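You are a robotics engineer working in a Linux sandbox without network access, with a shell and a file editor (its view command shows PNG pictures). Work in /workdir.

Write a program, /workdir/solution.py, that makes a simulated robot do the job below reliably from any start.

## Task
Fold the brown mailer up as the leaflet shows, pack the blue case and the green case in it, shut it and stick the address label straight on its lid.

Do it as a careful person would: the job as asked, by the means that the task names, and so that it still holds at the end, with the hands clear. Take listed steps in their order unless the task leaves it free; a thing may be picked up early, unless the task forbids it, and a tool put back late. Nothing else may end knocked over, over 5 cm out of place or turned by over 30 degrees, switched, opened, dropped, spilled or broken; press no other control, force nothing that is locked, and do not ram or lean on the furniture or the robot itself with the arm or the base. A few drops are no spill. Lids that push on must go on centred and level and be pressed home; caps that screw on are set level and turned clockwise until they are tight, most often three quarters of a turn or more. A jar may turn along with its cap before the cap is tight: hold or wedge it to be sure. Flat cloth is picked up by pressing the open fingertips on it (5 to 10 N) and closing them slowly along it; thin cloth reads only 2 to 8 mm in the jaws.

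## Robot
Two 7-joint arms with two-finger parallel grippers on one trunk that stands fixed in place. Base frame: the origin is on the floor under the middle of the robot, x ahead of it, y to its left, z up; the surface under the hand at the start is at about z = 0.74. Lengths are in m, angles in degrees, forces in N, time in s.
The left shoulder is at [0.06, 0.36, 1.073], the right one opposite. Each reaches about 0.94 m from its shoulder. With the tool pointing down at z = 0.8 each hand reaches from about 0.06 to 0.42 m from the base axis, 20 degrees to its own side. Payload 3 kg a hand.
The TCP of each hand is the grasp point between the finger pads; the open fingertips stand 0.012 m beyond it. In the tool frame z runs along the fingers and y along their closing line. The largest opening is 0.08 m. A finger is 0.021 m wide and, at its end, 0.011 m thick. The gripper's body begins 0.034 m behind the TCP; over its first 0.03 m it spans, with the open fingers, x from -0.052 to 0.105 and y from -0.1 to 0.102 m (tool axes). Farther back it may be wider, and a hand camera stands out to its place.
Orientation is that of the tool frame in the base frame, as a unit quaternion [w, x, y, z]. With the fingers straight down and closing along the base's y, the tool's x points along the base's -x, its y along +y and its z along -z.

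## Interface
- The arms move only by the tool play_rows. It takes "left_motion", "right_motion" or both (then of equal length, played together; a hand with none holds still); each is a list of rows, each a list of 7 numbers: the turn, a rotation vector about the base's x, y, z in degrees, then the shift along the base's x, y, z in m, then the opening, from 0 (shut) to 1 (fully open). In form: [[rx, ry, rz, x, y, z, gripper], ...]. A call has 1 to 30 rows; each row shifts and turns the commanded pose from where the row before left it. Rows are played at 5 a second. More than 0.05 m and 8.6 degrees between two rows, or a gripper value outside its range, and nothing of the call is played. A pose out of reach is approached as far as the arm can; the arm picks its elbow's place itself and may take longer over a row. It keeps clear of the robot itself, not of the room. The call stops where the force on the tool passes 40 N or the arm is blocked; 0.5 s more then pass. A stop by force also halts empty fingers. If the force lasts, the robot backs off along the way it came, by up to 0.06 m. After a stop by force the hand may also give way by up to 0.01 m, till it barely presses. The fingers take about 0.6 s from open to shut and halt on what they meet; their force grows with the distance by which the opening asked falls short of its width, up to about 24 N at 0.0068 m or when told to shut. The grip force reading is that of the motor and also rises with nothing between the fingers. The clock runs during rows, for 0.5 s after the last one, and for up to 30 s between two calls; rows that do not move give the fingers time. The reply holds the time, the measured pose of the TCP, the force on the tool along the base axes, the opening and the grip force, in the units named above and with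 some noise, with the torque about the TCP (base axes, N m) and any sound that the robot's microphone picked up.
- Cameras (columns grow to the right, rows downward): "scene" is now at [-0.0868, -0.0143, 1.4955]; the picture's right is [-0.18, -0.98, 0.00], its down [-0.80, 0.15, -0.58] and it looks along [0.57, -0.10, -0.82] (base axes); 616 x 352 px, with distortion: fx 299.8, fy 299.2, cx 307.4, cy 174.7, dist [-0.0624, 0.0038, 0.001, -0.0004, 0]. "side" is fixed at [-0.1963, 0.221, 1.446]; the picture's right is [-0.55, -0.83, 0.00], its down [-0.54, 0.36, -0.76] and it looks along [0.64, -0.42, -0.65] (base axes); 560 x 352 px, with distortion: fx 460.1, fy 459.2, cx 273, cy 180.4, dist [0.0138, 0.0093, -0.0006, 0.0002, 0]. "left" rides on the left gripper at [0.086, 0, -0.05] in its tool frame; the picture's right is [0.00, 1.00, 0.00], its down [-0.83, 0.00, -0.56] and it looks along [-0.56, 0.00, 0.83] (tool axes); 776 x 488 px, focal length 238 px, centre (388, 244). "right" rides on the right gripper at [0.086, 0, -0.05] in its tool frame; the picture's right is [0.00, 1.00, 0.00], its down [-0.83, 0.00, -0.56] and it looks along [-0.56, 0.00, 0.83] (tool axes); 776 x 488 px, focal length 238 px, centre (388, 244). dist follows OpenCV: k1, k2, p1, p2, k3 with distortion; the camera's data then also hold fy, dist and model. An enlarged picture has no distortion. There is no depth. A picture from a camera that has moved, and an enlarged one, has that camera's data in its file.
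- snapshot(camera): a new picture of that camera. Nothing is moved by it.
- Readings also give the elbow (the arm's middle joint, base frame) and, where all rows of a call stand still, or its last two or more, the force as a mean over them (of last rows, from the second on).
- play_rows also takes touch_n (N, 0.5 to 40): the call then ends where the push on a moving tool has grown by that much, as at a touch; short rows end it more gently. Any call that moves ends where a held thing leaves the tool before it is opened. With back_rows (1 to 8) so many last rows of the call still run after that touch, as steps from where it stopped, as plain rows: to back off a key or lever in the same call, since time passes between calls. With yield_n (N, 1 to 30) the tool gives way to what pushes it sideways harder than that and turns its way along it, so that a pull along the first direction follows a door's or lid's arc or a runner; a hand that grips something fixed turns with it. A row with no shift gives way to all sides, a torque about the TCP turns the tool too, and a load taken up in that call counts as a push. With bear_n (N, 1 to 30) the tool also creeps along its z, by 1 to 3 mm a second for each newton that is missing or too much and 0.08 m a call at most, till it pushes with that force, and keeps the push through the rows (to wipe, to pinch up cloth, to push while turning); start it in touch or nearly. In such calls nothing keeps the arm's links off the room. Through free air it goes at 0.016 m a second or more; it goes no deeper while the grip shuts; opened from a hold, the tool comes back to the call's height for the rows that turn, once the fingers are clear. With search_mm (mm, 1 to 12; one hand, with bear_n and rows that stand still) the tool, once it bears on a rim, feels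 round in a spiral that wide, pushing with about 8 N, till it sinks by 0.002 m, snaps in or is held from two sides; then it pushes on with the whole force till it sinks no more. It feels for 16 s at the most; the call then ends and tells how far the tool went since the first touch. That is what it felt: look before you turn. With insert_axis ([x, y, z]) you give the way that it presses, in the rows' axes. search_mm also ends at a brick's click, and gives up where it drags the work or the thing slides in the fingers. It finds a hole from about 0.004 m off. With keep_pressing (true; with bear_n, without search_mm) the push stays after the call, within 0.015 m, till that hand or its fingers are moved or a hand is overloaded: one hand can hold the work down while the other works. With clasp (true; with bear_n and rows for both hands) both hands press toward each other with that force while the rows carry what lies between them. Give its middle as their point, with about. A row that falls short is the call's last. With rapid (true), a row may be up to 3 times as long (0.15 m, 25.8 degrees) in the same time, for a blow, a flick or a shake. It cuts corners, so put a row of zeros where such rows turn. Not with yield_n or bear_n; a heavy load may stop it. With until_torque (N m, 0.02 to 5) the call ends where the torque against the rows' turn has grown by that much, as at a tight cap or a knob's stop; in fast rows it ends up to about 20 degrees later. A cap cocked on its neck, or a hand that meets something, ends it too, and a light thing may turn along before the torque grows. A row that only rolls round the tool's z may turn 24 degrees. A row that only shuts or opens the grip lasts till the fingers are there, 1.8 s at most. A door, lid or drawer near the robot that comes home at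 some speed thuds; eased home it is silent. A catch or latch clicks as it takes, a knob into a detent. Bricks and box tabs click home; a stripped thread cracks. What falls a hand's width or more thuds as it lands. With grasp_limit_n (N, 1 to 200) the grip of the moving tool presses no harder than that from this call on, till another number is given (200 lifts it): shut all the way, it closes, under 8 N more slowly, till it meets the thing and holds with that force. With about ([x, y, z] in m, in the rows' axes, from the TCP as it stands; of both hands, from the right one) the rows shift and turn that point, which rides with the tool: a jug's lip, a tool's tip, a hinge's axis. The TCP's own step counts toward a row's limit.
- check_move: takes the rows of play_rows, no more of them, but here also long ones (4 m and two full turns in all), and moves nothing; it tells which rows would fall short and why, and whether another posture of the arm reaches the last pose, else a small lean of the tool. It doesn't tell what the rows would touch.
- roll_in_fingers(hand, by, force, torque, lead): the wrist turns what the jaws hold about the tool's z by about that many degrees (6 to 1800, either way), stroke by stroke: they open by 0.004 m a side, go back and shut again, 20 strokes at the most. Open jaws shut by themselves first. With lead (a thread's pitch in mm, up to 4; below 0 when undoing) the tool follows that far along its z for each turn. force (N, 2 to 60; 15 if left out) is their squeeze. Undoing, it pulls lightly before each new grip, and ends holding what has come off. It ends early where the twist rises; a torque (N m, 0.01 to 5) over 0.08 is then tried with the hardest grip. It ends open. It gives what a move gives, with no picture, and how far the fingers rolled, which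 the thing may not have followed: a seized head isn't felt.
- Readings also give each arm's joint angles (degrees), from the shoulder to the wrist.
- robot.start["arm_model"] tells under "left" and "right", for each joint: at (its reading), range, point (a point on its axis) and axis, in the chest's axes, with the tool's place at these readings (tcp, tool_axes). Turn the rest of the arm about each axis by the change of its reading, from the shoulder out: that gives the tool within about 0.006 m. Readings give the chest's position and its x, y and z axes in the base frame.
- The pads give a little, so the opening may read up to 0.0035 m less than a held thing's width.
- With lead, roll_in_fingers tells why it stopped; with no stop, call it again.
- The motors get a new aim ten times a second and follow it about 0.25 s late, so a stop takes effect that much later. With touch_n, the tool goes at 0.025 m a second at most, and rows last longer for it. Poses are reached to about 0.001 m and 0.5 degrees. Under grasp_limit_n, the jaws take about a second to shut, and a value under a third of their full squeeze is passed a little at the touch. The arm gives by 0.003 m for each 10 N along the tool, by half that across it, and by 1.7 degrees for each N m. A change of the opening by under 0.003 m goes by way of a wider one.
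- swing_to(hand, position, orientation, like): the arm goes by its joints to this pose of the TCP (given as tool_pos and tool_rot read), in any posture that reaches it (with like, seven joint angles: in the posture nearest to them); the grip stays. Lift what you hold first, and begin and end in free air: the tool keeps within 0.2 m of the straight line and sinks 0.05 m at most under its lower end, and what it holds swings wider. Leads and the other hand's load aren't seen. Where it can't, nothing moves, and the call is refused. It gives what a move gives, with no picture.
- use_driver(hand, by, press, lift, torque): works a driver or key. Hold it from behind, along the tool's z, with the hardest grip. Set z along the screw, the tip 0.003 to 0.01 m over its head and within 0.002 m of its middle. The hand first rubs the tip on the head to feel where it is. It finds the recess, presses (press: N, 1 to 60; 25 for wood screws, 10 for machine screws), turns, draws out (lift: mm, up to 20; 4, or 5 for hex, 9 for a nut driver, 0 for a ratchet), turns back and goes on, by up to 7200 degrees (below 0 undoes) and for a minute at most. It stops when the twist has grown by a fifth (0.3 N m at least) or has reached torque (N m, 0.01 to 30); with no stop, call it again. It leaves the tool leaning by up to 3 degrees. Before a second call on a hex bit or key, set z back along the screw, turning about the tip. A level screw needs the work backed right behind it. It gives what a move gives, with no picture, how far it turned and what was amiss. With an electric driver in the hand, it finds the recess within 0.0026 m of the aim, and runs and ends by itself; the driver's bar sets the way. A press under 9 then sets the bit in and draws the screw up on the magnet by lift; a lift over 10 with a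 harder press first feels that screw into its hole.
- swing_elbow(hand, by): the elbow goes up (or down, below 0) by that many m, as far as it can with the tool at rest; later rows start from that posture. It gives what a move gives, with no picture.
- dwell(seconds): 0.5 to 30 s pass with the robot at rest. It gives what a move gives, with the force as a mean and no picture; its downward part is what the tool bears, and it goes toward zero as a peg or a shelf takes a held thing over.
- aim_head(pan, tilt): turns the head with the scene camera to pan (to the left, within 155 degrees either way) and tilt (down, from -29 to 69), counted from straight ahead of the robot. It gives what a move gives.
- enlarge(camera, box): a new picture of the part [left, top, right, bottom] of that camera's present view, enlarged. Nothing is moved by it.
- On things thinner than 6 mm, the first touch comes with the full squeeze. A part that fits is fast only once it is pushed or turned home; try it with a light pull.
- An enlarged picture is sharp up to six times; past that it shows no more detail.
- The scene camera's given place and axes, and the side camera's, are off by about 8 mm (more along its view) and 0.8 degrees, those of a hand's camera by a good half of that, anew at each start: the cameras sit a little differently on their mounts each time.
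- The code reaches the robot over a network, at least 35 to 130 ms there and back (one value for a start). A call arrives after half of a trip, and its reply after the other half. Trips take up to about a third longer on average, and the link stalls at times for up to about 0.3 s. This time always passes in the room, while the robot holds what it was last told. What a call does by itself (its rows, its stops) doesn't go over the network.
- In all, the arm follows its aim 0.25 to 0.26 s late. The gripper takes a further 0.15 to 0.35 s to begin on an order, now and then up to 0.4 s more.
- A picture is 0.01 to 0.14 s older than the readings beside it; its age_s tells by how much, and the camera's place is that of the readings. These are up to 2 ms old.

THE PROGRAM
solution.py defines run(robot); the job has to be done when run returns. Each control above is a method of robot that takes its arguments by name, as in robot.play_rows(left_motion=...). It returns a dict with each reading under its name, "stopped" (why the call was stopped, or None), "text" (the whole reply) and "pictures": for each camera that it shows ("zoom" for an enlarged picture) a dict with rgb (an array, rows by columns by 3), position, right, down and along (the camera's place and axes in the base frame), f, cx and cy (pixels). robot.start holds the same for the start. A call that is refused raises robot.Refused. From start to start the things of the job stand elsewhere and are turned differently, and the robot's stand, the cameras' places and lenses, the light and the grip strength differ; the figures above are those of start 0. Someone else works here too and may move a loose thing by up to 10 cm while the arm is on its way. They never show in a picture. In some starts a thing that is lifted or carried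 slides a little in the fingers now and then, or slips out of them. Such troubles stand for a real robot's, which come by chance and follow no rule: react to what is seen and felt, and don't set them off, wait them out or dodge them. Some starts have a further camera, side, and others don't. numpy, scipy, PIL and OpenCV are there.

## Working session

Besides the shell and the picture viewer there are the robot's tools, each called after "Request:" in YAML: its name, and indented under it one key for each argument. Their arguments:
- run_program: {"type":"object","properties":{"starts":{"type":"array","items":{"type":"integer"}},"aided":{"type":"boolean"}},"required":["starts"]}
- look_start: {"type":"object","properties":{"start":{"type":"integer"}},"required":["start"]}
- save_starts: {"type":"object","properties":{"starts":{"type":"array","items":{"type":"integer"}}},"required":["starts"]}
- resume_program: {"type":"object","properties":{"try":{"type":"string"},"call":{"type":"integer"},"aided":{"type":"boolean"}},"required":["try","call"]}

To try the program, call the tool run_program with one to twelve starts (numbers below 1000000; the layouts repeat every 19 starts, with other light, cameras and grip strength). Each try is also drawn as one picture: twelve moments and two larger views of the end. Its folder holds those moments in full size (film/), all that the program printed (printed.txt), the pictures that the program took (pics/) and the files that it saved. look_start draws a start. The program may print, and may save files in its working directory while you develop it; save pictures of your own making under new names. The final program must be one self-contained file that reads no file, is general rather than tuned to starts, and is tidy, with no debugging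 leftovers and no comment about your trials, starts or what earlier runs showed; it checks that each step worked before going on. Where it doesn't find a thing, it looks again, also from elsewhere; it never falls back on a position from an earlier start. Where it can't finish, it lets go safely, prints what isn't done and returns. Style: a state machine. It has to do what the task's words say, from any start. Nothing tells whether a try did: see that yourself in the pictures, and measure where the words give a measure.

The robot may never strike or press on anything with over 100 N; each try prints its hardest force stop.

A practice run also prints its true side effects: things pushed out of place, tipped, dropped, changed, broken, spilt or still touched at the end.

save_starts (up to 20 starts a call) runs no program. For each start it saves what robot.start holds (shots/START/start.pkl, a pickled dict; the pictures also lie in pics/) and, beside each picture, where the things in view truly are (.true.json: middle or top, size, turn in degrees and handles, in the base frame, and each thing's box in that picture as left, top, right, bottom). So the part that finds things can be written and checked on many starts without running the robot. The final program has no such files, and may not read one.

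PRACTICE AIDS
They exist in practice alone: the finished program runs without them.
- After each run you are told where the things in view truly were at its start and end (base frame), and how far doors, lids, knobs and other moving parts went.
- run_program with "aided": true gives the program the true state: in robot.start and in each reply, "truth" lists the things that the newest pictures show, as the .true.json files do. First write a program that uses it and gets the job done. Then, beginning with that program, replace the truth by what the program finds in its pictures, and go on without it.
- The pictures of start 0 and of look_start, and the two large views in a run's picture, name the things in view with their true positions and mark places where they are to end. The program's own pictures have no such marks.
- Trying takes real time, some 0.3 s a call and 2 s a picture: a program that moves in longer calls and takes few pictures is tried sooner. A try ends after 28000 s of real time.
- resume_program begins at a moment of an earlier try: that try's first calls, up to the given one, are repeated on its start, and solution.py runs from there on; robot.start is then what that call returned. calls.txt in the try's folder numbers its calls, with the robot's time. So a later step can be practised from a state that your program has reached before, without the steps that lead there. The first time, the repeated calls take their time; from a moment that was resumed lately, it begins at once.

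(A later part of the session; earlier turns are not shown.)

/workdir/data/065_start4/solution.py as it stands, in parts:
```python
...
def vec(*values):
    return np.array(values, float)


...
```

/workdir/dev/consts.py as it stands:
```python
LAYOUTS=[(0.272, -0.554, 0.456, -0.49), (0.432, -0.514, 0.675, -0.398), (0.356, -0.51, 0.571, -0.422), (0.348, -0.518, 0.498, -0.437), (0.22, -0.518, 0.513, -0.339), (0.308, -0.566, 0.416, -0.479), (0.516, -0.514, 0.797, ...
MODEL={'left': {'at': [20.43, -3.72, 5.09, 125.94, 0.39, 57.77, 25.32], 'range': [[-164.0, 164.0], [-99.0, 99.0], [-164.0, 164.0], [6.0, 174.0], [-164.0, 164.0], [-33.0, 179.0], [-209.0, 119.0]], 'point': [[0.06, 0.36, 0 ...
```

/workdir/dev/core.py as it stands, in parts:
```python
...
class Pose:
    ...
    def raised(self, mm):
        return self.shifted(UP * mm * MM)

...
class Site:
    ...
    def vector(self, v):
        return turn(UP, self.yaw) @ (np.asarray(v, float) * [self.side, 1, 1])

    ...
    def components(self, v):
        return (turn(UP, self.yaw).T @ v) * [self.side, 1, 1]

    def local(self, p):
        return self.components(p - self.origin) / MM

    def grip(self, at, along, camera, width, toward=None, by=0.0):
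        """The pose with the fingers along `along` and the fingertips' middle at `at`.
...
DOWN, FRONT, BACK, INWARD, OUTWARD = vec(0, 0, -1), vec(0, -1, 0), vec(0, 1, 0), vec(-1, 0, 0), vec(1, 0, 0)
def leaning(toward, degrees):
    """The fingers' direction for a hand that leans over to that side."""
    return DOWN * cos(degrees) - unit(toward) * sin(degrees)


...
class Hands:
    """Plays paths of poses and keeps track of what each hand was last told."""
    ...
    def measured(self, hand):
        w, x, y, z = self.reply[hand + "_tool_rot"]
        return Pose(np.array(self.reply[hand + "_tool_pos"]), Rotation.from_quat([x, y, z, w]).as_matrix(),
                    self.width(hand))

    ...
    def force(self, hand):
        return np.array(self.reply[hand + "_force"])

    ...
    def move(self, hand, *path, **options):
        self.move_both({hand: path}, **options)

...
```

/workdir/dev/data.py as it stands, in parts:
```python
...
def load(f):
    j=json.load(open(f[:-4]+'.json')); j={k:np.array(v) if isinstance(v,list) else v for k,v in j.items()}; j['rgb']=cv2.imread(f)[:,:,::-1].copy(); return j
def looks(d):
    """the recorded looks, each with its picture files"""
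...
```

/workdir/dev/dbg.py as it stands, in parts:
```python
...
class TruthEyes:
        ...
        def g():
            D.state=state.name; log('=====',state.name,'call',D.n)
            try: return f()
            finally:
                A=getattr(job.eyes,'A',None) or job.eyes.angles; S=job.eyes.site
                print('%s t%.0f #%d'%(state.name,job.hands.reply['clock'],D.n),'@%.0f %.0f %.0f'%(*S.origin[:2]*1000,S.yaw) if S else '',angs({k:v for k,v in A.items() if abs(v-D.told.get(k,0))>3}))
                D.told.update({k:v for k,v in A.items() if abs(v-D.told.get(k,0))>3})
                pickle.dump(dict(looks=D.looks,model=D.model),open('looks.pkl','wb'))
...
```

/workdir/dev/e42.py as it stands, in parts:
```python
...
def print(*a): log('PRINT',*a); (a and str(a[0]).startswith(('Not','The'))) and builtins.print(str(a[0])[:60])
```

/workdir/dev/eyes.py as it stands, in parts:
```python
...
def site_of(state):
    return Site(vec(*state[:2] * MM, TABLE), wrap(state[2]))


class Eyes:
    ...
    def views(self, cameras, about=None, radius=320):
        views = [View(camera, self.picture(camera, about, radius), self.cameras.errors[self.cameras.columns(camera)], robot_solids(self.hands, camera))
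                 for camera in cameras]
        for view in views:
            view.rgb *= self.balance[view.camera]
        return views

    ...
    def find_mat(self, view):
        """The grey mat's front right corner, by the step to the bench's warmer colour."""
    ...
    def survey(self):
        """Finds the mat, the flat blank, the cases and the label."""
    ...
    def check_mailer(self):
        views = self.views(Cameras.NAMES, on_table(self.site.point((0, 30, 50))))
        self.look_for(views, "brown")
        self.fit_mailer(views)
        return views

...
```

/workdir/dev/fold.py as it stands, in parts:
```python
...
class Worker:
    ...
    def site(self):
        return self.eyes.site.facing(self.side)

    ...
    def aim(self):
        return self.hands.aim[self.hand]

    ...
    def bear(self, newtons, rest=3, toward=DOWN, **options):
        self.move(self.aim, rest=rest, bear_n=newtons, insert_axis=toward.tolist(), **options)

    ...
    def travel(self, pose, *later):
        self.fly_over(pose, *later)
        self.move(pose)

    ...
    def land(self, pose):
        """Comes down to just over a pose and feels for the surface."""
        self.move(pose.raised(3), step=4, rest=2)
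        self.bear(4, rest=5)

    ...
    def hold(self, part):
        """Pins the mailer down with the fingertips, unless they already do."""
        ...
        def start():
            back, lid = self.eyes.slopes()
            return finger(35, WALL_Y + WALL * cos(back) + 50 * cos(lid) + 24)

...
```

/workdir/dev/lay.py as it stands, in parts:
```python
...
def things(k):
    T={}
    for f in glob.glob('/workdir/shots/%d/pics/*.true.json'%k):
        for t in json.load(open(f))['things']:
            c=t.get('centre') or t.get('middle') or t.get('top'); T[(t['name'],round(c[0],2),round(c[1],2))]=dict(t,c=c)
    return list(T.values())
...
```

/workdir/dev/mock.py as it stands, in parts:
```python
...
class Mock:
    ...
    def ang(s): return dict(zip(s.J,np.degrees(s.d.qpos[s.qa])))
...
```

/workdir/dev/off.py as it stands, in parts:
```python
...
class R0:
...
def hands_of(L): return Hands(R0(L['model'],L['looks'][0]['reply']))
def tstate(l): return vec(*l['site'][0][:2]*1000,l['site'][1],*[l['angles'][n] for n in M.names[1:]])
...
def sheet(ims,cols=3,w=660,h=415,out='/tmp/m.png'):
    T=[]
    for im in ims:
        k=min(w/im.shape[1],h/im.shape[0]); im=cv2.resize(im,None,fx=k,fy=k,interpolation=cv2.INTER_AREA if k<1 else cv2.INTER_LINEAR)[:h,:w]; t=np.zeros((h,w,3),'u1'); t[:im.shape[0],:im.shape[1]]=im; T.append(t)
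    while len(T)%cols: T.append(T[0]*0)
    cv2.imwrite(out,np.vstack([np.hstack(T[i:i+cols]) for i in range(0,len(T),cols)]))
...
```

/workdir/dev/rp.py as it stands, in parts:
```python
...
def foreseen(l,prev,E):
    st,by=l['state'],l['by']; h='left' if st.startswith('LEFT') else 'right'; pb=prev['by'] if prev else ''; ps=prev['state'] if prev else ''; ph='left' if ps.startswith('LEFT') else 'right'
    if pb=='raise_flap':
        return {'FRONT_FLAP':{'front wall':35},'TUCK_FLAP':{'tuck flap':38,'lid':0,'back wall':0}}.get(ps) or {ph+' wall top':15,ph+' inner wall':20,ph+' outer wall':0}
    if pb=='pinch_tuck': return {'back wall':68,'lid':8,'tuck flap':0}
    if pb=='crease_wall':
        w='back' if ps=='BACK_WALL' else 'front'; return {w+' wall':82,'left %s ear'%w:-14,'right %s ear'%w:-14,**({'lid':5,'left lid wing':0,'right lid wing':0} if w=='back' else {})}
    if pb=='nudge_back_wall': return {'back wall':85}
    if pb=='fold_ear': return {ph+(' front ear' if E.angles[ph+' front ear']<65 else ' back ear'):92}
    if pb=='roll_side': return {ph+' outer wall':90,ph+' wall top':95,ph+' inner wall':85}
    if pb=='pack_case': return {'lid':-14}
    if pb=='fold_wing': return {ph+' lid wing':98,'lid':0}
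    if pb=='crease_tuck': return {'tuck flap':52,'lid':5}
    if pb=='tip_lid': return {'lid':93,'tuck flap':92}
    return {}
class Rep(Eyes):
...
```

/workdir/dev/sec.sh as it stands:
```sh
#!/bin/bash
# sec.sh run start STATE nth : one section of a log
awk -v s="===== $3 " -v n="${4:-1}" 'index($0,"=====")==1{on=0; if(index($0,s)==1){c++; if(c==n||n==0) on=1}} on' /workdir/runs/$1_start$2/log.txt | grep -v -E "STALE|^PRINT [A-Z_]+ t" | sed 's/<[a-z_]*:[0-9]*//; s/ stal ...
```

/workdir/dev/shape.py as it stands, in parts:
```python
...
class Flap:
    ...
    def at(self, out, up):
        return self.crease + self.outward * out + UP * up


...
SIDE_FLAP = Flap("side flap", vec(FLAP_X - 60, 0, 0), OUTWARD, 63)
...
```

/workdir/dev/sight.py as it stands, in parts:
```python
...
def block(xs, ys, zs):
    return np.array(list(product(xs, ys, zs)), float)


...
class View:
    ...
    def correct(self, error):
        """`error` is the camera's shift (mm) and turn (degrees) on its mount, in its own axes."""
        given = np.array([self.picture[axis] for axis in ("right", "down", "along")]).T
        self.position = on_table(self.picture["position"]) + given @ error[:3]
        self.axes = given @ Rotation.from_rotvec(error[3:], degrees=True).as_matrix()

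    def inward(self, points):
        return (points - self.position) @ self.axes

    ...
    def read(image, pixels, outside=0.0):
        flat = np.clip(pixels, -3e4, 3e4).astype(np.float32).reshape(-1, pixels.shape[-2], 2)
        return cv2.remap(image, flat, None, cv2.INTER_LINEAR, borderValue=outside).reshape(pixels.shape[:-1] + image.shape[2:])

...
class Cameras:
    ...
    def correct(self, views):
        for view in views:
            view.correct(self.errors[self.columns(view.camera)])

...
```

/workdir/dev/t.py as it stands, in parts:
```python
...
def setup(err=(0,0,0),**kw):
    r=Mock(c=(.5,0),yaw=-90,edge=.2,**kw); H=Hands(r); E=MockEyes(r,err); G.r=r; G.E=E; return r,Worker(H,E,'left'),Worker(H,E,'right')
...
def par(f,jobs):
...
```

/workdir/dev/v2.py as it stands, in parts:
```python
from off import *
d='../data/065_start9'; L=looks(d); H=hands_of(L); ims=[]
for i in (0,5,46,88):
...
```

```bash
cd /workdir/dev; cat > v7.py <<'E'
from rp import *
for d in ('../data/065_start4','../data/065_start14','../data/065_start0','../data/065_start9'):
    L=looks(d); H=hands_of(L); E=Rep(None,H); prev=None
    E.l=L['looks'][0]; E.survey(); mat0=E.mat.copy(); scene=E.scene
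    one_=None
    for i,l in enumerate(L['looks']):
        if l['kind']=='mailer' and l['state']=='FRONT_FLAP':
            E.l=l; H.reply=l['reply']; E.site=site_of(tstate(l)); E.check_mailer(); last=l
            if l['by']=='raise_flap': break
    E.cameras.correct([scene]); E.find_mat(scene)
    xs=np.arange(120,320,1.); P=block(xs,np.arange(-250,-150,5.),[0]).reshape(len(xs),-1,3)
    prof=scene.at(scene.rgb,P).mean(1)
    print(d,mat0,E.mat); print(' '.join('%d:%d/%d'%(x,p[0],p[2]) for x,p in zip(xs[::4],prof[::4])))
    if '4'==d[-1] and '14' not in d:
        xs,ys=np.arange(100,500,1.),np.arange(-300,300,1.); G=block(xs,ys,[0]).reshape(len(xs),len(ys),3)[::-1,::-1]
        ims=[np.clip(v.at(v.rgb,G)*1.5,0,255).astype('u1')[...,::-1].copy() for v in [scene]+E.V]
        for im in ims:
            for x in range(100,500,50): cv2.line(im,(0,499-x),(600,499-x),(0,255,0),1); cv2.putText(im,str(x),(2,497-x),0,.4,(0,255,255))
        sheet(ims,2,600,400)
E
python v7.py
```

```text
../data/065_start4 [ 220. -510.] [ 220. -514.]
120:28/28 124:28/27 128:28/27 132:28/27 136:27/27 140:27/27 144:27/27 148:27/27 152:27/27 156:27/27 160:26/26 164:25/25 168:23/24 172:23/24 176:23/23 180:22/23 184:22/23 188:22/23 192:23/23 196:24/25 200:28/27 204:35/31 208:54/47 212:86/74 216:97/84 220:93/84 224:87/82 228:83/79 232:83/76 236:85/74 240:88/71 244:91/67 248:94/65 252:97/64 256:99/63 260:99/63 264:100/62 268:100/63 272:101/63 276:102/63 280:103/63 284:103/63 288:104/63 292:104/63 296:104/63 300:104/63 304:103/64 308:102/65 312:101/67 316:100/69
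../data/065_start14 [ 276. -566.] [ 272. -566.]
120:49/47 124:48/47 128:48/46 132:48/46 136:47/46 140:47/46 144:47/46 148:47/45 152:47/45 156:47/45 160:46/45 164:44/43 168:42/42 172:41/41 176:40/41 180:40/40 184:40/40 188:40/40 192:41/41 196:41/41 200:41/41 204:41/41 208:41/41 212:41/41 216:41/41 220:40/40 224:40/40 228:39/39 232:39/39 236:39/39 240:39/39 244:39/39 248:41/40 252:47/44 256:60/54 260:97/85 264:137/120 268:148/130 272:142/130 276:135/130 280:133/132 284:133/133 288:133/134 292:133/134 296:133/134 300:133/135 304:133/135 308:133/134 312:133/134 316:132/133
../data/065_start0 [ 272. -562.] [ 272. -562.]
120:30/30 124:30/30 128:30/30 132:30/29 136:30/29 140:30/29 144:30/29 148:30/29 152:30/29 156:29/29 160:29/28 164:28/28 168:27/28 172:27/27 176:26/27 180:26/27 184:26/27 188:27/28 192:27/28 196:27/28 200:27/27 204:27/28 208:27/28 212:27/28 216:27/28 220:27/27 224:27/27 228:26/27 232:26/27 236:26/26 240:26/26 244:26/26 248:30/29 252:36/34 256:47/42 260:77/66 264:103/88 268:106/92 272:100/91 276:96/91 280:94/92 284:94/93 288:94/93 292:94/94 296:94/94 300:94/94 304:94/94 308:93/93 312:93/93 316:93/92
../data/065_start9 [ 268. -614.] [ 268. -610.]
120:50/48 124:50/48 128:50/48 132:49/48 136:49/48 140:49/47 144:49/47 148:49/47 152:49/47 156:49/47 160:47/45 164:44/42 168:41/40 172:40/39 176:39/39 180:40/39 184:40/40 188:40/40 192:40/39 196:40/40 200:41/40 204:41/40 208:40/39 212:40/39 216:40/39 220:40/38 224:39/38 228:39/37 232:39/37 236:39/37 240:38/37 244:40/38 248:48/45 252:61/57 256:79/70 260:119/104 264:150/132 268:153/136 272:143/132 276:136/129 280:135/125 284:138/123 288:142/120 292:144/117 296:145/115 300:146/112 304:147/111 308:148/108 312:148/106 316:148/103
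```

View /tmp/m.png

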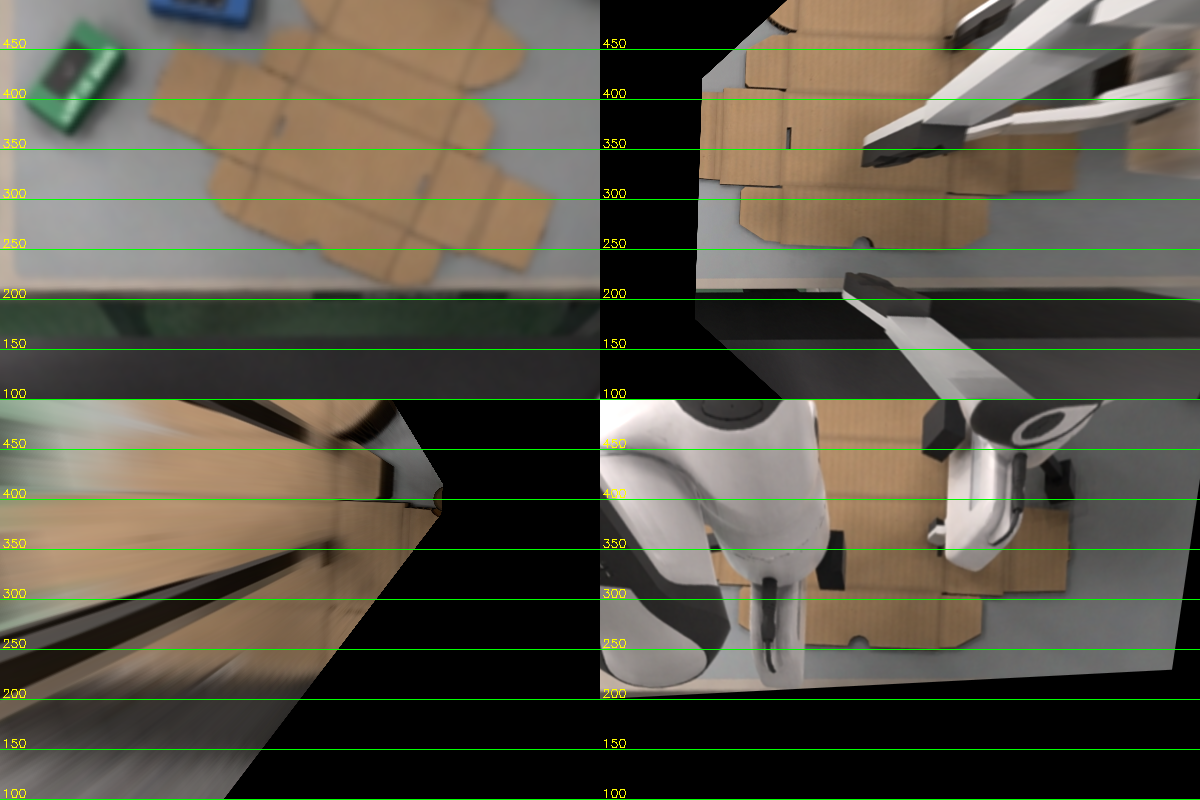

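```bash
cd /workdir/dev; cat lay.py | cut -c1-200; cat data.py | cut -c1-200; python - <<'E'
from lay import things
print([(t['name'],[round(x,3) for x in t['c']]) for t in things(4) if 'mailer ' not in t['name']])
E
```

```text
import json,glob,numpy as np
EDGE=[.25,.40,.33,.33,.20,.28,.50,.36,.39,.24,.40,.42,.41,.46,.27,.29,.40,.42,.39]
def things(k):
    T={}
    for f in glob.glob('/workdir/shots/%d/pics/*.true.json'%k):
        for t in json.load(open(f))['things']:
            c=t.get('centre') or t.get('middle') or t.get('top'); T[(t['name'],round(c[0],2),round(c[1],2))]=dict(t,c=c)
    return list(T.values())
if __name__=='__main__':
  for k in np.argsort(EDGE):
    T=things(k); g=lambda n:[t for t in T if t['name']==n]
    f=g('label feeder'); m=g('brown mailer'); s='%2d edge %.2f'%(k,EDGE[k])
    for n in('label feeder','address label','brown mailer','case'): s+=' %s '%n[:5]+' '.join('(%.2f %.2f %4.0f)'%(*t['c'][:2],t['yaw']) for t in g(n))
    s+=' pin '+' '.join('(%.2f %.2f)'%tuple(t['c'][:2]) for t in g('guide pin'))
    print(s)
import glob,os,json,pickle,cv2,numpy as np
def files(d):
    """call number -> picture file"""
    calls=[int(l.split()[0]) for l in open(d+'/calls.txt') if l.split()[-1] in('snapshot','enlarge')]
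    fs=sorted((int(os.path.basename(f).split('_')[0]),f) for f in glob.glob(d+'/pics/*.png')); fs=[f for n,f in fs if n]
    assert len(fs)==len(calls),(d,len(fs),len(calls)); return dict(zip(calls,fs))
def load(f):
    j=json.load(open(f[:-4]+'.json')); j={k:np.array(v) if isinstance(v,list) else v for k,v in j.items()}; j['rgb']=cv2.imread(f)[:,:,::-1].copy(); return j
def looks(d):
    """the recorded looks, each with its picture files"""
    L=pickle.load(open(d+'/looks.pkl','rb')); F=files(d)
    refused=[int(l.split()[0]) for l in open(d+'/log.txt') if 'REFUSED' in l]
    listed=sum(1 for _ in open(d+'/calls.txt'))
    for l in L['looks']:
        l['files']=[]
        for n,c in l['pics']:
            for m in (n,n-sum(r<n for r in refused)):
                if m in F and F[m].endswith(c+'.png'): break
            l['files'].append(F.get(m))
        n=l['pics'][0][0] if l['pics'] else 0; k=sum(r<n for r in refused)
        if k: l['files']=[F.get(n-k) for n,c in l['pics']]
    return L
[('brown mailer', [0.342, -0.054, 0.741]), ('case', [0.504, 0.095, 0.748]), ('case', [0.417, 0.22, 0.748]), ('address label', [0.513, -0.339, 0.815]), ('label feeder', [0.563, -0.339, 0.777]), ('leaflet', [0.777, -0.147, 0.873])]
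```

```bash
cd /workdir/dev; cat > v8.py <<'E'
from off import *
import pickle
from lay import things
exec(open('consts.py').read())
class St(Eyes):
    def picture(s,camera,about,radius): return s.st['pictures'][camera]
def go(k):
    st=pickle.load(open(f'../shots/{k}/start.pkl','rb')); H=Hands(R0(MODEL,st)); E=St(None,H); E.st=st
    v=E.views(['scene'])[0]
    T=things(k); g=lambda n:[t for t in T if t['name']==n]
    try: E.survey(); err=''
    except Trouble as t: err=str(t)
    m=E.mat
    return k,m,'%2d old %s new %s %s pins %s leaflet %s lab %s'%(k,vec(*LAYOUTS[k][:2])*1000,m,err,[(vec(*t['c'][:2])*1000-m).round().tolist() for t in g('guide pin')],[(vec(*t['c'][:2])*1000-m).round().tolist() for t in g('leaflet')],E.label and (E.label.origin[:2]*1000-vec(*g('address label')[0]['c'][:2])*1000 if g('address label') else 0))
from multiprocessing import Pool
R=Pool(2).map(go,range(19))
for r in R: print(r[2])
print([tuple((r[1]/1000).tolist())+LAYOUTS[r[0]][2:] for r in R])
E
python v8.py
```

```text
 0 old [ 272. -554.] new [ 268. -562.]  pins [] leaflet [] lab [-0.1  3. ]
 1 old [ 432. -514.] new [ 420. -518.]  pins [[70.0, 883.0], [120.0, 883.0]] leaflet [] lab [ 0.3 -1.7]
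 2 old [ 356. -510.] new [ 368. -514.]  pins [[122.0, 879.0], [72.0, 879.0]] leaflet [] lab [-1.6  1. ]
 3 old [ 348. -518.] new [ 324. -514.]  pins [[116.0, 879.0]] leaflet [] lab [3.4 3.2]
 4 old [ 220. -518.] new [ 224. -514.]  pins [] leaflet [[553.0, 367.0]] lab [5.2 0.6]
 5 old [ 308. -566.] new [ 320. -566.]  pins [] leaflet [] lab [-0.6  0.1]
 6 old [ 516. -514.] new [ 524. -514.]  pins [[66.0, 879.0], [116.0, 879.0]] leaflet [] lab [4.4 1.1]
 7 old [ 376. -570.] new [ 372. -562.]  pins [[118.0, 877.0], [68.0, 877.0]] leaflet [] lab [-3.   4.2]
 8 old [ 412. -586.] new [ 424. -562.]  pins [[116.0, 877.0], [66.0, 877.0]] leaflet [] lab [6.9 2.4]
 9 old [ 264. -606.] new [ 268. -614.]  pins [] leaflet [] lab [-3.9 -0.4]
10 old [ 420. -514.] new [ 420. -514.]  pins [[120.0, 879.0], [70.0, 879.0]] leaflet [] lab [0.3 2.6]
11 old [ 452. -510.] new [ 428. -514.]  pins [[62.0, 879.0], [112.0, 879.0]] leaflet [] lab [2.3 1.7]
12 old [ 412. -498.] new [ 420. -514.]  pins [[120.0, 879.0], [70.0, 879.0]] leaflet [[508.0, 516.0]] lab [1.5 3.6]
13 old [ 480. -566.] new [ 472. -562.]  pins [[118.0, 877.0], [68.0, 877.0]] leaflet [] lab [-1.   1.7]
14 old [ 264. -574.] new [ 276. -566.]  pins [] leaflet [[505.0, 511.0]] lab [4.4 0.9]
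15 old [ 336. -602.] new [ 320. -614.]  pins [] leaflet [] lab [-1.8  3.2]
16 old [ 428. -522.] new [ 424. -514.]  pins [[116.0, 879.0]] leaflet [] lab [0.7 1.8]
17 old [ 440. -522.] new [ 424. -518.]  pins [[116.0, 883.0], [66.0, 883.0]] leaflet [] lab [ 5.6 -1.2]
18 old [ 404. -534.] new [ 416. -518.]  pins [[124.0, 883.0], [74.0, 883.0]] leaflet [] lab [-1.6  0.2]
[(0.268, -0.562, 0.456, -0.49), (0.42, -0.518, 0.675, -0.398), (0.368, -0.514, 0.571, -0.422), (0.324, -0.514, 0.498, -0.437), (0.224, -0.514, 0.513, -0.339), (0.32, -0.566, 0.416, -0.479), (0.524, -0.514, 0.797, -0.39), (0.372, -0.562, 0.434, -0.477), (0.424, -0.562, 0.65, -0.473), (0.268, -0.614, 0.549, -0.439), (0.42, -0.514, 0.64, -0.358), (0.428, -0.514, 0.561, -0.444), (0.42, -0.514, 0.625, -0.434), (0.472, -0.562, 0.661, -0.47), (0.276, -0.566, 0.551, -0.466), (0.32, -0.614, 0.603, -0.527), (0.424, -0.514, 0.496, -0.402), (0.424, -0.518, 0.515, -0.418), (0.416, -0.518, 0.629, -0.439)]
```

```bash
cd /workdir/dev; ./sec.sh 065 0 TUCK_FLAP 1 420 | tail -22; ./sec.sh 065 0 TUCK_FLAP 2 520; ./sec.sh 065 9 TUCK_FLAP 2 220 | head -8;  ./sec.sh 065 9 ARRANGE 1 420 | tail -12
```

```text
===== TUCK_FLAP call 220
221 t256 rise:451 L p[-56 -60 251] F[-1  0  0] w59.4
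222 t259 swing:224 L p[-28 221 252] F[-1  1  0] w59.4
223 t260 swing:226 L p[-31 220 253] F[0 0 0] w59.4 q[ 19  20  15 103  -4  61 -57]
224 t263 travel:460 L p[-33 222  58] F[0 0 0] w59.4
   look 367 -2 yaw -91.0 tilt 0 fw=38
228 t264 raise_flap:548 L p[-32 221  33] F[0 0 1] w59.4
229 t266 land:486 L p[-31 220  19] F[ 0 -1  0] w59.4
230 t267 bear:437 L p[-32 221  14] F[-1 -2  4] w59.0
231 t268 raise_flap:551 L p[-32 221  14] F[0 1 0] w59.6
232 t270 bear:437 L p[-32 212  14] F[0 2 1] w60.1
233 t272 bear:437 L p[-32 212  14] F[-1  3 -1] w60.0
234 t274 bear:437 L p[-32 212  14] F[-2  2  4] w59.6
235 t275 bear:437 L p[-32 212  14] F[-1  5  3] w60.3
236 t279 raise_flap:566 L p[-34 209  36] F[-2  6  0] w60.7
237 t282 raise_flap:571 L p[-31 166  60] F[0 0 1] w59.7
238 t283 raise_flap:572 L p[-32 196  77] F[1 0 0] w59.7
   look 363 -3 yaw -90.0 tilt 0 fw=38 tuck=8
PRINT Trouble raising the tuck flap: the tuck flap stands at only 8 degrees
242 t285 draw_off:482 L p[-29 200  77] F[0 1 1] w67.8
243 t286 draw_off:482 L p[-27 205 128] F[0 0 0] w67.8
244 t288 draw_off:482 L p[-28 206 148] F[ 0  0 -1] w67.8 left hand out of reach, approached as far as the arm can: row 3 (row 3: the arm would meet the other arm; short by 0.008 m and 0.0 degrees)
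===== TUCK_FLAP call 244
245 t289 rise:451 L p[-28 205 147] F[0 0 0] w67.8 left hand out of reach, approached as far as the arm can: row 1 (row 1: the arm would meet the other arm; short by 0.035 m and 0.0 degrees)
PRINT Trouble raising the tuck flap: the left hand was stopped: out of reach
246 t290 draw_off:482 L p[-28 205 148] F[ 0  0 -1] w75.6
247 t291 draw_off:482 L p[-28 205 149] F[0 0 0] w75.6 left hand out of reach, approached as far as the arm can: row 1 (row 1: the arm would meet the other arm; short by 0.009 m and 0.0 degrees)
248 t292 draw_off:482 L p[-28 205 149] F[0 0 0] w75.6 left hand out of reach, approached as far as the arm can: row 1 (row 1: the arm would meet the other arm; short by 0.012 m and 0.0 degrees)
===== TUCK_FLAP call 197
198 t266 rise:451 L p[-30 204 251] F[ 1 -1  0] w59.7
199 t268 swing:226 L p[-33 220 252] F[0 0 0] w59.7 q[ 21  24  17  99  -4  62 -50]
200 t270 travel:460 L p[-32 220  54] F[ 0  0 -1] w59.7
   look 363 -57 yaw -88.6 tilt 0 fw=39 tuck=10
204 t271 raise_flap:548 L p[-31 220  31] F[-1  0  0] w59.7
205 t273 land:486 L p[-33 221  18] F[ 0 -1 -1] w59.7
206 t275 bear:437 L p[-32 219  14] F[-2 -2  5] w59.4
   look 423 -129 yaw 19.2 tilt 0 
77 t87 approach:465 R p[ 38 -67 106] F[ 0  0 -1] w0.2
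78 t88 rise:451 L p[161 440 281] F[0 0 0] w0.0
79 t90 swing:226 L p[-16 194 252] F[0 0 0] w0.0 q[ 21 -17  27 148  10  48 -50]
80 t91 swing:227 L p[-35 139 253] F[ 0  0 -1] w0.0 left hand out of reach, approached as far as the arm can: row 2 (row 2: the arm would meet the other arm; short by 0.01 m and 0.0 degrees)
PRINT Trouble turning the blank toward the robot: the left hand was stopped: out of reach
81 t93 draw_off:482 L p[-35 138 253] F[0 1 0] w7.9
82 t95 draw_off:482 L p[-34 137 302] F[ 0  0 -1] w7.9
83 t96 draw_off:482 L p[-34 136 332] F[0 0 0] w7.9
84 t98 draw_off:482 R p[ 38 -67 106] F[-1  0  0] w7.9
85 t100 draw_off:482 R p[ 38 -66 155] F[ 0 -1 -1] w7.9
86 t103 draw_off:482 R p[ 36 -65 184] F[0 0 0] w7.9
```

```bash
cd /workdir/dev; cat > t3.py <<'E'
from t import *
def go(N,top,dz):
    r,L,R=setup(sets=dict(fw=76,bw=76,lid=12,tuck=-8,rfe=88,lfe=88,rbe=88,lbe=88),now=dict(fw=84,bw=84))
    L.hold('flap'); W=R; flap=SIDE_FLAP
    beside=W.grip(flap.at(63+7,1),leaning(flap.outward,4),FRONT,60,flap.outward,30)
    W.travel(beside.raised(40)); W.move(beside.raised(17)); W.land(beside); inward=W.site.vector(INWARD)
    W.move(W.aim.raised(1.7),rest=1); W.bear(3.5,rest=6,toward=inward); W.bear(3.5,rest=6,toward=inward); W.bear(4); W.bear(N,rest=4,toward=inward)
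    x0=W.site.local(W.hands.measured('right').p)
    for z in range(dz,top+1,dz):
        W.move(W.aim.raised(dz),step=1,rest=2,bear_n=N,insert_axis=inward.tolist())
        a=r.ang(); print(z,W.site.local(W.hands.measured('right').p)-x0,W.site.components(W.hands.force('right')),'%.0f %.0f %.0f'%(a['row'],a['rwt'],a['riw']))
par(go,[(4,66,6),(3,66,6)])
E
python t3.py
```

```text
(4, 66, 6)
6 [-0.2  0.   4.5] [3.9 0.  0.2] -0 2 2
12 [-1.   0.  10.6] [3.7 0.  0.4] -0 5 5
18 [-2.3  0.  16.7] [3.5 0.  0.6] 0 7 8
24 [-4.3  0.  22.7] [3.2 0.  0.7] 0 10 11
30 [-6.8  0.  28.7] [2.5 0.  0.6] 0 13 13
36 [-9.5  0.  34.7] [2.3 0.1 0.6] 1 15 15
42 [-12.5   0.   40.7] [2.1 0.1 0.7] 3 17 17
48 [-15.8   0.   46.7] [1.9 0.1 0.7] 5 18 18
54 [-19.3   0.   52.7] [1.7 0.1 0.7] 7 19 19
60 [-23.2   0.1  58.7] [1.6 0.1 0.6] 10 20 19
66 [-27.3   0.1  64.7] [1.4 0.2 0.5] 13 21 20
(3, 66, 6)
6 [-0.2  0.   4.5] [2.9 0.  0.1] 0 2 2
12 [-0.9  0.  10.5] [2.6 0.  0.2] 0 5 5
18 [-2.   0.  16.5] [2.4 0.  0.3] 1 7 7
24 [-3.5  0.  22.6] [2.1 0.1 0.3] 2 9 8
30 [-5.2  0.  28.6] [2.  0.1 0.4] 4 10 10
36 [-7.3  0.  34.6] [1.8 0.1 0.4] 5 11 11
42 [-9.6  0.  40.6] [1.6 0.1 0.4] 7 12 11
48 [-12.3   0.1  46.6] [1.4 0.2 0.3] 10 13 12
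54 [-15.2   0.1  52.5] [1.2 0.2 0.2] 12 13 13
60 [-18.5   0.1  58.5] [0.9 0.2 0.1] 15 14 13
66 [-28.7  -0.   64.4] [-0.  0.  0.] 0 -0 -0
```

```bash
cd /workdir/dev; ./sec.sh 065 2 LEFT_WALL 1 170 | tail -24; for k in 9 2 8 11 16 6; do for s in RIGHT_WALL LEFT_WALL; do echo "$k $s: $(./sec.sh 065 $k $s 1 170 | awk '/PEEK over/{on=1} on' | grep -E '^[0-9]' | sed -E 's/^[0-9]+ t[0-9]+ [a-z_]+:[0-9]+ [LR] p//; s/ +/ /g; s/heard: click/CLICK/' | sed -n '2,8p' | tr '\n' '|')"; done; done; ls ../runs/065_start2/film | tr '\n' ' '
```

```text
   look 472 -40 yaw -86.7 tilt 0 fw=86 bw=84 lfe=90 lbe=86 lwt=8 liw=26 rfe=90 rbe=90 row=90 rwt=94 riw=87 rlw=4
534 t630 roll_side:684 L p[-218  -10   37] F[ 1  0 -1] w0.1
535 t632 roll_side:685 L p[-181  -10   48] F[-1  0  0] w0.1
536 t635 roll_side:686 L p[-119   -9   78] F[-1 -1  2] w74.4
537 t637 roll_side:687 L p[-75 -10  60] F[1 0 1] w49.5
  PEEK over [ 75.3 -10.1  60.3] F [-0.7 -0.1  1.4] rfe=90 row=90 lfe=90 low=88 liw=84 rbe=90 riw=86 lbe=89 rlw=4 lwt=21 rwt=94
544 t640 roll_side:689 L p[-65 -10  35] F[ 0  1 -1] w47.4
545 t642 latch_side:698 L p[-77 -10  35] F[5 2 0] w14.7
546 t644 latch_side:700 L p[-80 -11  35] F[3 1 0] w8.4
547 t645 latch_side:702 L p[-80 -11  35] F[ 3  1 -1] w9.3
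548 t646 latch_side:703 L p[-80 -10  33] F[-1  0  6] w9.2
549 t648 bear:437 L p[-80 -10  29] F[-1  0  9] w9.1
550 t650 bear:437 L p[-79 -11  27] F[-2 -4 16] w9.4
551 t652 latch_side:706 L p[-80 -12  28] F[ 0 -1  2] w15.1
552 t653 latch_side:707 L p[-80 -10  34] F[ 1 -1  0] w15.2
553 t654 latch_side:700 L p[-80 -10  34] F[ 2  1 -1] w8.4
554 t656 latch_side:702 L p[-80 -10  34] F[ 0  0 -1] w9.1
555 t657 latch_side:703 L p[-80 -10  34] F[-2 -2 12] w9.1
556 t659 bear:437 L p[-80 -10  34] F[-3 -3 11] w9.1
557 t660 bear:437 L p[-80  -9  31] F[0 0 0] w9.2 q[ 33  28   5 133  -7  19  48] R p[ 82 -15  73] F[-1  0  2] w45.7 q[  2  26  10 144 107  63   6] left joints allow a turn
PRINT Trouble rolling the left side in: the left hand was stopped: stopped in row 3 (left hand): the force on the tool passed its limit at 40 N 
558 t662 draw_off:482 L p[-80  -9  31] F[1 0 1] w17.1
559 t663 draw_off:482 L p[-80 -10  79] F[-1 -1  0] w17.5
560 t665 draw_off:482 L p[-81 -10 110] F[-1 -1  0] w17.2
9 RIGHT_WALL: [ 77 -10 36] F[-2 1 3] w14.5|[80 -8 37] F[ 4 -1 5] w8.7|[80 -8 36] F[3 0 5] w9.6|[78 -8 32] F[1 1 5] w9.7 CLICK|[ 80 -10 28] F[1 0 9] w9.7|[ 80 -10 27] F[ 3 -2 16] w9.6|[ 80 -10 27] F[-1 0 0] w15.5|
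9 LEFT_WALL: [-79 -11 35] F[ 7 -1 -2] w17.5 q[ 44 33 2 122 -3 25 50] R p[ 88 -11 74] F[-1 0 23] w45.4 q[-15 25 12 146 92 65 8] left joints al|[-78 -10 35] F[3 0 0] w13.5 q[ 43 33 3 121 -3 25 49] R p[ 88 -11 74] F[-1 0 24] w45.4 q[-15 25 12 146 92 65 8] left joints allow|[-78 -10 35] F[3 1 0] w13.1|[-80 -10 35] F[ 2 2 -2] w8.4|[-81 -10 35] F[ 2 0 -1] w9.7|[-80 -10 33] F[ 2 -1 3] w9.5|[-80 -10 29] F[-1 -2 8] w9.4|
2 RIGHT_WALL: [-144 0 19] F[-4 0 24] w68.4 q[ -1 32 30 136 68 14 -137] R p[ 77 -11 36] F[-2 1 0] w16.4 q[ 53 24 -16 141 23 16 18] righ|[-144 0 19] F[-3 -1 23] w68.4 q[ -1 32 30 136 68 14 -137] R p[79 -9 36] F[-1 0 1] w28.2 q[ 52 24 -16 141 23 17 18] right j|[ 78 -10 35] F[-4 2 1] w13.4|[ 81 -10 34] F[0 1 0] w7.9|[ 81 -10 34] F[0 1 0] w9.1|[ 79 -11 32] F[0 0 6] w9.0|[81 -9 29] F[ 0 -3 9] w9.0|
2 LEFT_WALL: [-77 -10 35] F[5 2 0] w14.7|[-80 -11 35] F[3 1 0] w8.4|[-80 -11 35] F[ 3 1 -1] w9.3|[-80 -10 33] F[-1 0 6] w9.2|[-80 -10 29] F[-1 0 9] w9.1|[-79 -11 27] F[-2 -4 16] w9.4|[-80 -12 28] F[ 0 -1 2] w15.1|
8 RIGHT_WALL: [ 77 -10 35] F[-5 1 0] w13.6|[ 80 -10 36] F[-4 0 0] w8.3|[ 80 -10 34] F[-3 0 0] w9.3|[ 80 -10 33] F[ 1 -1 6] w9.2|[ 80 -10 28] F[ 2 -3 9] w9.2|[81 -9 28] F[ 3 -3 13] w9.4|[ 80 -10 28] F[ 0 -2 4] w15.5|
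8 LEFT_WALL: [-78 -10 36] F[ 0 -1 -1] w15.8 q[ 42 33 3 121 -3 25 51] R p[83 -9 73] F[ 1 -3 26] w46.5 q[-15 26 12 144 91 65 8] left joints allow|[-78 -10 36] F[3 0 1] w13.0|[-80 -10 37] F[ 3 -1 3] w8.3|[-80 -10 37] F[1 0 1] w9.0|[-80 -10 33] F[0 1 6] w9.5 CLICK|[-80 -9 27] F[-3 -1 8] w9.6|[-80 -8 26] F[-3 -1 16] w9.5|
11 RIGHT_WALL: [ 79 -10 36] F[-1 -2 2] w13.6|[ 80 -11 36] F[-1 -1 5] w8.5|[ 80 -11 36] F[-1 2 2] w9.0|[80 -9 31] F[1 1 6] w9.8 CLICK|[ 80 -11 27] F[ 0 -1 8] w9.8|[ 81 -10 26] F[ 2 -4 16] w9.8|[ 81 -10 27] F[-1 -3 4] w15.6|
11 LEFT_WALL: 
16 RIGHT_WALL: [ 78 -10 36] F[-3 -1 0] w14.0|[ 81 -10 36] F[-1 1 0] w8.4|[ 80 -11 36] F[-1 1 0] w9.3|[ 80 -11 32] F[ 0 -1 6] w9.2|[80 -9 30] F[ 2 -2 9] w9.2|[80 -9 26] F[ 4 -5 16] w9.4 CLICK|[80 -9 27] F[0 0 3] w15.4|
16 LEFT_WALL: [-79 -10 37] F[0 0 0] w15.8 q[ 35 29 3 130 -3 21 42] R p[ 87 -14 74] F[ 1 0 23] w45.4 q[ -2 27 11 141 103 62 9] left joints allow|[-78 -8 37] F[1 0 3] w13.4|[-79 -9 36] F[1 1 3] w8.8|[-79 -9 36] F[0 1 2] w9.4|[-80 -9 32] F[-1 1 4] w9.3 CLICK|[-81 -9 27] F[-2 -3 9] w9.3|[-81 -8 26] F[-2 -1 16] w9.3|
6 RIGHT_WALL: [ 79 -12 37] F[-2 0 3] w14.0|[80 -9 37] F[-1 2 3] w9.0|[80 -9 37] F[-1 0 2] w9.4|[80 -9 32] F[1 0 6] w9.4 CLICK|[ 81 -10 28] F[ 1 -2 8] w9.5|[ 79 -10 26] F[ 4 -1 15] w9.4|[80 -9 27] F[0 1 2] w14.7|
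6 LEFT_WALL: [-77 -10 36] F[ 3 -2 4] w14.8|[-80 -9 37] F[0 0 4] w8.6|[-80 -9 37] F[0 0 3] w9.4|[-80 -8 34] F[-1 0 6] w9.5 CLICK|[-81 -8 27] F[-3 0 9] w9.5|[-81 -7 26] F[-3 -2 16] w9.5|[-80 -8 26] F[ 0 -2 4] w15.6|
00_0s.png 01_32s.png 02_67s.png 03_109s.png 04_163s.png 05_228s.png 06_319s.png 07_440s.png 08_606s.png 09_712s.png 10_831s.png 11_958s.png 
```

```bash
cd /workdir/dev; for a in "065 9 LEFT_WALL" "065 2 RIGHT_WALL" "065 8 RIGHT_WALL" "064 13 RIGHT_WALL" "064 13 LEFT_WALL" "064 2 RIGHT_WALL" "064 16 RIGHT_WALL" "064 6 RIGHT_WALL" "064 8 RIGHT_WALL"; do echo "$a: $(./sec.sh $a 1 600 | awk '/PEEK over/{on=1; match($0,/[lr]wt=[0-9]+/); print "0 " substr($0,RSTART,RLENGTH)} /latch_side/{on=1} on' | grep -E '^[0-9]' | sed -E 's/^[0-9]+ t[0-9]+ [a-z_]+:[0-9]+ //; s/ +/ /g; s/heard: click/CLICK/; s/q\[[^]]*\]//g; s/(left|right) joints allow.*(CLICK)?/STOP\2/' | sed -E 's/[LR] p\[ ?-?[0-9]+ -?[0-9]+ ([0-9]+)\] F\[ ?-?[0-9]+ -?[0-9]+ (-?[0-9]+)\]/z\1 F\2/g' | head -20 | tr '\n' '|')"; done; grep -h "^557 " ../runs/065_start2/log.txt | cut -c1-700
```

```text
065 9 LEFT_WALL: 0 rwt=95|z35 F0 w43.8|z35 F-2 w17.5  z74 F23 w45.4  STOP|z35 F0 w13.5  z74 F24 w45.4  STOP|z35 F0 w13.1|z35 F-2 w8.4|z35 F-1 w9.7|z33 F3 w9.5|z29 F8 w9.4|z25 F14 w9.9 CLICK|z26 F2 w14.6|z34 F0 w14.7|z32 F1 w35.6|z92 F0 w69.9|
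065 2 RIGHT_WALL: 0 rwt=40|z35 F0 w43.8|z19 F24 w68.4  z36 F0 w16.4  STOP|z19 F23 w68.4  z36 F1 w28.2  STOP|z35 F1 w13.4|z34 F0 w7.9|z34 F0 w9.1|z32 F6 w9.0|z29 F9 w9.0|z27 F13 w9.5|z28 F4 w15.5|z32 F0 w15.5|z32 F1 w8.4|z32 F1 w9.3|z32 F10 w9.4|z32 F10 w9.1|z25 F26 w9.4 CLICK|z26 F6 w15.4|z33 F1 w15.4|z33 F-1 w36.4|
065 8 RIGHT_WALL: 0 rwt=40|z36 F1 w43.7|z35 F0 w13.6|z36 F0 w8.3|z34 F0 w9.3|z33 F6 w9.2|z28 F9 w9.2|z28 F13 w9.4|z28 F4 w15.5|z32 F-1 w15.5|z33 F0 w8.6|z33 F0 w9.4|z31 F8 w9.4|z31 F9 w9.4|z26 F25 w9.8 CLICK|z28 F4 w14.6|z31 F0 w14.6|z33 F0 w35.7|z88 F0 w70.1|
064 13 RIGHT_WALL: 0 rwt=30|z36 F1 w44.2|z47 F1 w2.5  z35 F1 w11.1  STOP|z35 F0 w13.7|z35 F0 w8.3|z35 F-1 w9.5|z34 F7 w10.0|z30 F9 w9.6|z29 F15 w9.8|z29 F3 w15.9|z33 F0 w15.0|z33 F1 w8.2|z33 F0 w9.0|z32 F9 w9.0|z31 F9 w9.0|z25 F27 w10.1 CLICK|z28 F2 w14.4|z32 F1 w14.4|z33 F0 w35.7|z90 F0 w69.9|
064 13 LEFT_WALL: 0 rwt=95|z36 F0 w43.5|z36 F0 w26.5  z73 F22 w45.8  STOP|z35 F0 w14.0|z35 F2 w8.2|z35 F0 w9.1|z32 F6 w9.3|z28 F9 w9.3|z27 F14 w9.2|z28 F3 w15.3|z32 F-1 w15.3|z31 F-1 w8.7|z31 F0 w9.2|z31 F11 w9.3|z31 F10 w9.3|z25 F28 w9.5 CLICK|z26 F2 w15.5|z32 F1 w15.5|z31 F1 w36.6|z89 F0 w70.2|
064 2 RIGHT_WALL: 0 rwt=29|z47 F2 w2.2  z72 F1 w46.0  STOP|z70 F0 w53.8|z113 F0 w53.8|z144 F0 w53.8|
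064 16 RIGHT_WALL: 
064 6 RIGHT_WALL: 
064 8 RIGHT_WALL: 
557 t660 bear:437<latch_side:705 L p[-80  -9  31] F[0 0 0] w9.2 q[ 33  28   5 133  -7  19  48] R p[ 82 -15  73] F[-1  0  2] w45.7 q[  2  26  10 144 107  63   6] left joints allow a turn about the tool's z of: [300.0, -120.0] stops so far: 1, the hardest at 40 N stopped in row 3 (left hand): the force on the tool passed its limit at 40 N (the readings are from after the stop); the commanded pose is now the measured one
```

```bash
cd /workdir/dev; ./sec.sh 065 16 SHUT 1 230 | tail -22;  ./sec.sh 065 9 SHUT 1 230 | tail -18; ./sec.sh 065 6 SHUT 1 230 | tail -18; cat t2.py | head -30
```

```text
===== SHUT call 686
687 t799 rise:451 R p[ 34  19 256] F[1 0 0] w52.1
688 t802 swing:226 R p[ 37  57 252] F[1 0 0] w52.1 q[-17  29  51 101 -10  82 -56]
689 t803 travel:460 R p[ 36  57 241] F[ 0  0 -1] w52.1
   look 484 -47 yaw -85.0 tilt 0 fw=85 bw=84 lid=-13 tuck=53 lfe=89 lbe=89 low=90 lwt=95 liw=84 llw=94 rfe=89 rbe=89 row=90 rwt=94 riw=86 rlw=95
693 t805 tip_lid:828 R p[ 35 108 175] F[-1  0  1] w52.1
694 t808 tip_lid:829 R p[ 37  18 145] F[0 1 2] w52.1
695 t810 tip_lid:830 R p[ 36  17 135] F[ 1 -1  3] w52.2
696 t812 tip_lid:831 R p[ 36  13 125] F[0 0 4] w30.8
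697 t813 let_go:518 L p[-120  -37   95] F[1 0 1] w0.0
698 t816 tuck_in:836 R p[ 35 -15  98] F[ 0 -2  5] w30.9
699 t818 tuck_in:837 R p[ 36 -21  84] F[ 1 -2  3] w31.1
  PEEK down [ 35.7 -20.8  84. ] F [ 0.6 -1.7  3.5] lfe=89 rfe=89 llw=94 riw=86 lid=60 row=90 rlw=95 lwt=95 fw=85 rwt=93 tuck=134
704 t822 tuck_in:839 R p[ 36 -27  97] F[ 1 10 25] w58.1
705 t823 tuck_in:841 L p[-121  -34   94] F[ 1  1 -1] w0.0 q[  2  24  16 143 105  64  11] R p[ 36 -24 106] F[-1  1  7] w48.6 q[ -2  16  32 143 -47  17 -22] right joints allow a turn about the tool's z of: [220.0, -200.0] stops so f
PRINT Trouble shutting the lid: the right hand was stopped: stopped in row 6 (right hand): the force on the tool passed its limit at 44 N 
706 t825 draw_off:482 L p[-121  -36   95] F[1 0 0] w8.2
707 t826 draw_off:482 L p[-169  -34  110] F[ 0 -1  0] w8.2
708 t828 draw_off:482 L p[-168  -33  139] F[0 1 0] w8.2
709 t830 draw_off:482 R p[ 36 -27 105] F[ 1 -1  1] w60.9
710 t832 draw_off:482 R p[ 36 -34 151] F[1 1 0] w60.6
711 t833 draw_off:482 R p[ 36 -36 182] F[1 1 0] w60.4
   look 462 -130 yaw -84.0 tilt 0 fw=85 bw=84 lid=-12 tuck=52 lfe=89 lbe=89 low=90 lwt=95 liw=85 llw=101 rfe=89 rbe=89 row=90 rwt=94 riw=85 rlw=94
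726 t898 tip_lid:828 R p[ 35 106 178] F[ 0 -1  0] w52.1
727 t902 tip_lid:829 R p[ 36  16 143] F[0 0 2] w52.1
728 t904 tip_lid:830 R p[ 37  16 135] F[-1 -2  3] w52.0
729 t906 tip_lid:831 L p[-78 -36  71] F[ 2  3 22] w0.0 q[ 15  33  21 134 124  57   5] R p[ 35   6 126] F[-2 -1  2] w45.6 q[-18   8  41 149 -22  20 -55] right joints allow a turn about the tool's z of: [180.0, -180.0] stops so far:
730 t907 tip_lid:831 R p[ 36   9 125] F[  1 -11  12] w32.7
731 t908 let_go:518 L p[-120  -39   92] F[ 0 -1  0] w0.0
732 t912 tuck_in:836 R p[ 36 -16  96] F[1 0 1] w31.3
733 t914 tuck_in:837 R p[ 36 -22  83] F[ 1 -1  4] w31.4
  PEEK down [ 36.4 -21.6  83.4] F [ 0.6 -0.7  4.3] lid=68 rlw=94 rwt=94 fw=85 rfe=89 llw=101 riw=86 tuck=111 lwt=94 row=90 lfe=89
738 t917 tuck_in:839 R p[ 35 -33  83] F[0 0 2] w52.3
739 t920 tuck_in:841 R p[ 36 -29  80] F[ 0 -1  5] w51.7
740 t922 bear:437 R p[ 37 -30  78] F[-1 -1  8] w51.7
  PEEK pressed [ 37.2 -29.8  77.7] F [-1.  -1.   7.5] lid=92 rwt=93 rlw=94 rfe=89 fw=83 riw=86 tuck=88 lwt=93 low=90 row=90 lfe=89
745 t924 tuck_in:845 R p[ 36 -29  90] F[0 1 1] w51.8
746 t925 tuck_in:846 R p[ 37 -31 152] F[ 0  1 -2] w51.8
   look 450 -131 yaw -84.0 tilt 0 fw=83 bw=84 lid=92 tuck=88 lfe=89 lbe=89 low=90 lwt=93 liw=86 llw=101 rfe=89 rbe=89 row=90 rwt=93 riw=86 rlw=94
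  walls 83.1 84.3
   look 555 -54 yaw -87.0 tilt 0 fw=85 bw=84 lid=-12 tuck=49 lfe=89 lbe=89 low=90 lwt=95 liw=84 llw=93 rfe=89 rbe=89 row=90 rwt=94 riw=85 rlw=94
621 t733 tip_lid:828 R p[ 38 107 178] F[ 1  0 -1] w52.3
622 t736 tip_lid:829 R p[ 36  15 149] F[0 1 1] w52.3
623 t738 tip_lid:830 R p[ 36  17 136] F[ 1 -1  4] w52.5
624 t740 tip_lid:831 R p[ 36  11 127] F[0 1 5] w31.1
625 t741 let_go:518 L p[-118  -35   92] F[ 0  1 -1] w0.0
626 t745 tuck_in:836 R p[ 36 -16  99] F[ 0 -1  4] w31.1
627 t746 tuck_in:837 R p[ 36 -22  84] F[0 1 2] w31.5
  PEEK down [ 36.1 -21.9  83.9] F [-0.3  1.   2.5] riw=85 fw=85 row=90 lid=58 rfe=89 tuck=134 lwt=95 llw=93 rlw=94 lfe=89 rwt=94
632 t750 tuck_in:839 R p[ 37 -29  95] F[ 2  4 20] w59.8
633 t752 tuck_in:841 L p[-118  -35   91] F[ 0 -1  0] w0.0 q[ -7  33  23 130  94  58  19] R p[ 36 -25 101] F[1 1 1] w51.5 q[-12  27  39 129 -36  31 -38] right joints allow a turn about the tool's z of: [220.0, -190.0] stops so far:
PRINT Trouble shutting the lid: the right hand was stopped: stopped in row 8 (right hand): the force on the tool passed its limit at 40 N 
634 t754 draw_off:482 L p[-118  -35   92] F[-1  0  0] w8.0
635 t755 draw_off:482 L p[-167  -33  105] F[ 0 -1  1] w8.0
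636 t757 draw_off:482 L p[-167  -34  135] F[-1  1  0] w8.0
637 t763 draw_off:482 R p[ 36 -25 101] F[-1  0  1] w60.3
638 t764 draw_off:482 R p[ 35 -28 151] F[1 0 1] w60.2
639 t766 draw_off:482 R p[ 34 -29 180] F[-1  0  1] w60.2
exec(open('/workdir/dev/t.py').read())
def f(kind):
    def do(name,g,*a,**k): out=g(*a,**k); G.E.check_mailer(); r.log(name); return out
    if kind=='a':
        r,L,R=setup(sets=dict(fw=78,bw=74,lid=4,rfe=-8,lfe=-8,rbe=-6,lbe=-6))
        L.hold('flap'); do('ear',R.fold_ear,-1); do('ear',R.fold_ear,1); do('raise',R.raise_flap,SIDE_FLAP,4,True); do('hold',L.hold_back_wall); do('roll',R.roll_side); do('letgo',L.let_go); do('draw',L.draw,Site(vec(.5,-.05,.74),-85)); do('hold',R.hold,'wall'); do('square',L.square_front_wall)
    if kind=='b':
        r,L,R=setup()
        L.hold('base'); do('front',R.raise_flap,FRONT_WALL,7,False); do('tuck',R.raise_flap,TUCK_EDGE,7,False); L.hold('flap'); do('draw',R.draw_back_wall); do('crease',R.crease_wall,1); do('crease',R.crease_wall,-1)
par(f,eval(sys.argv[1]))
```

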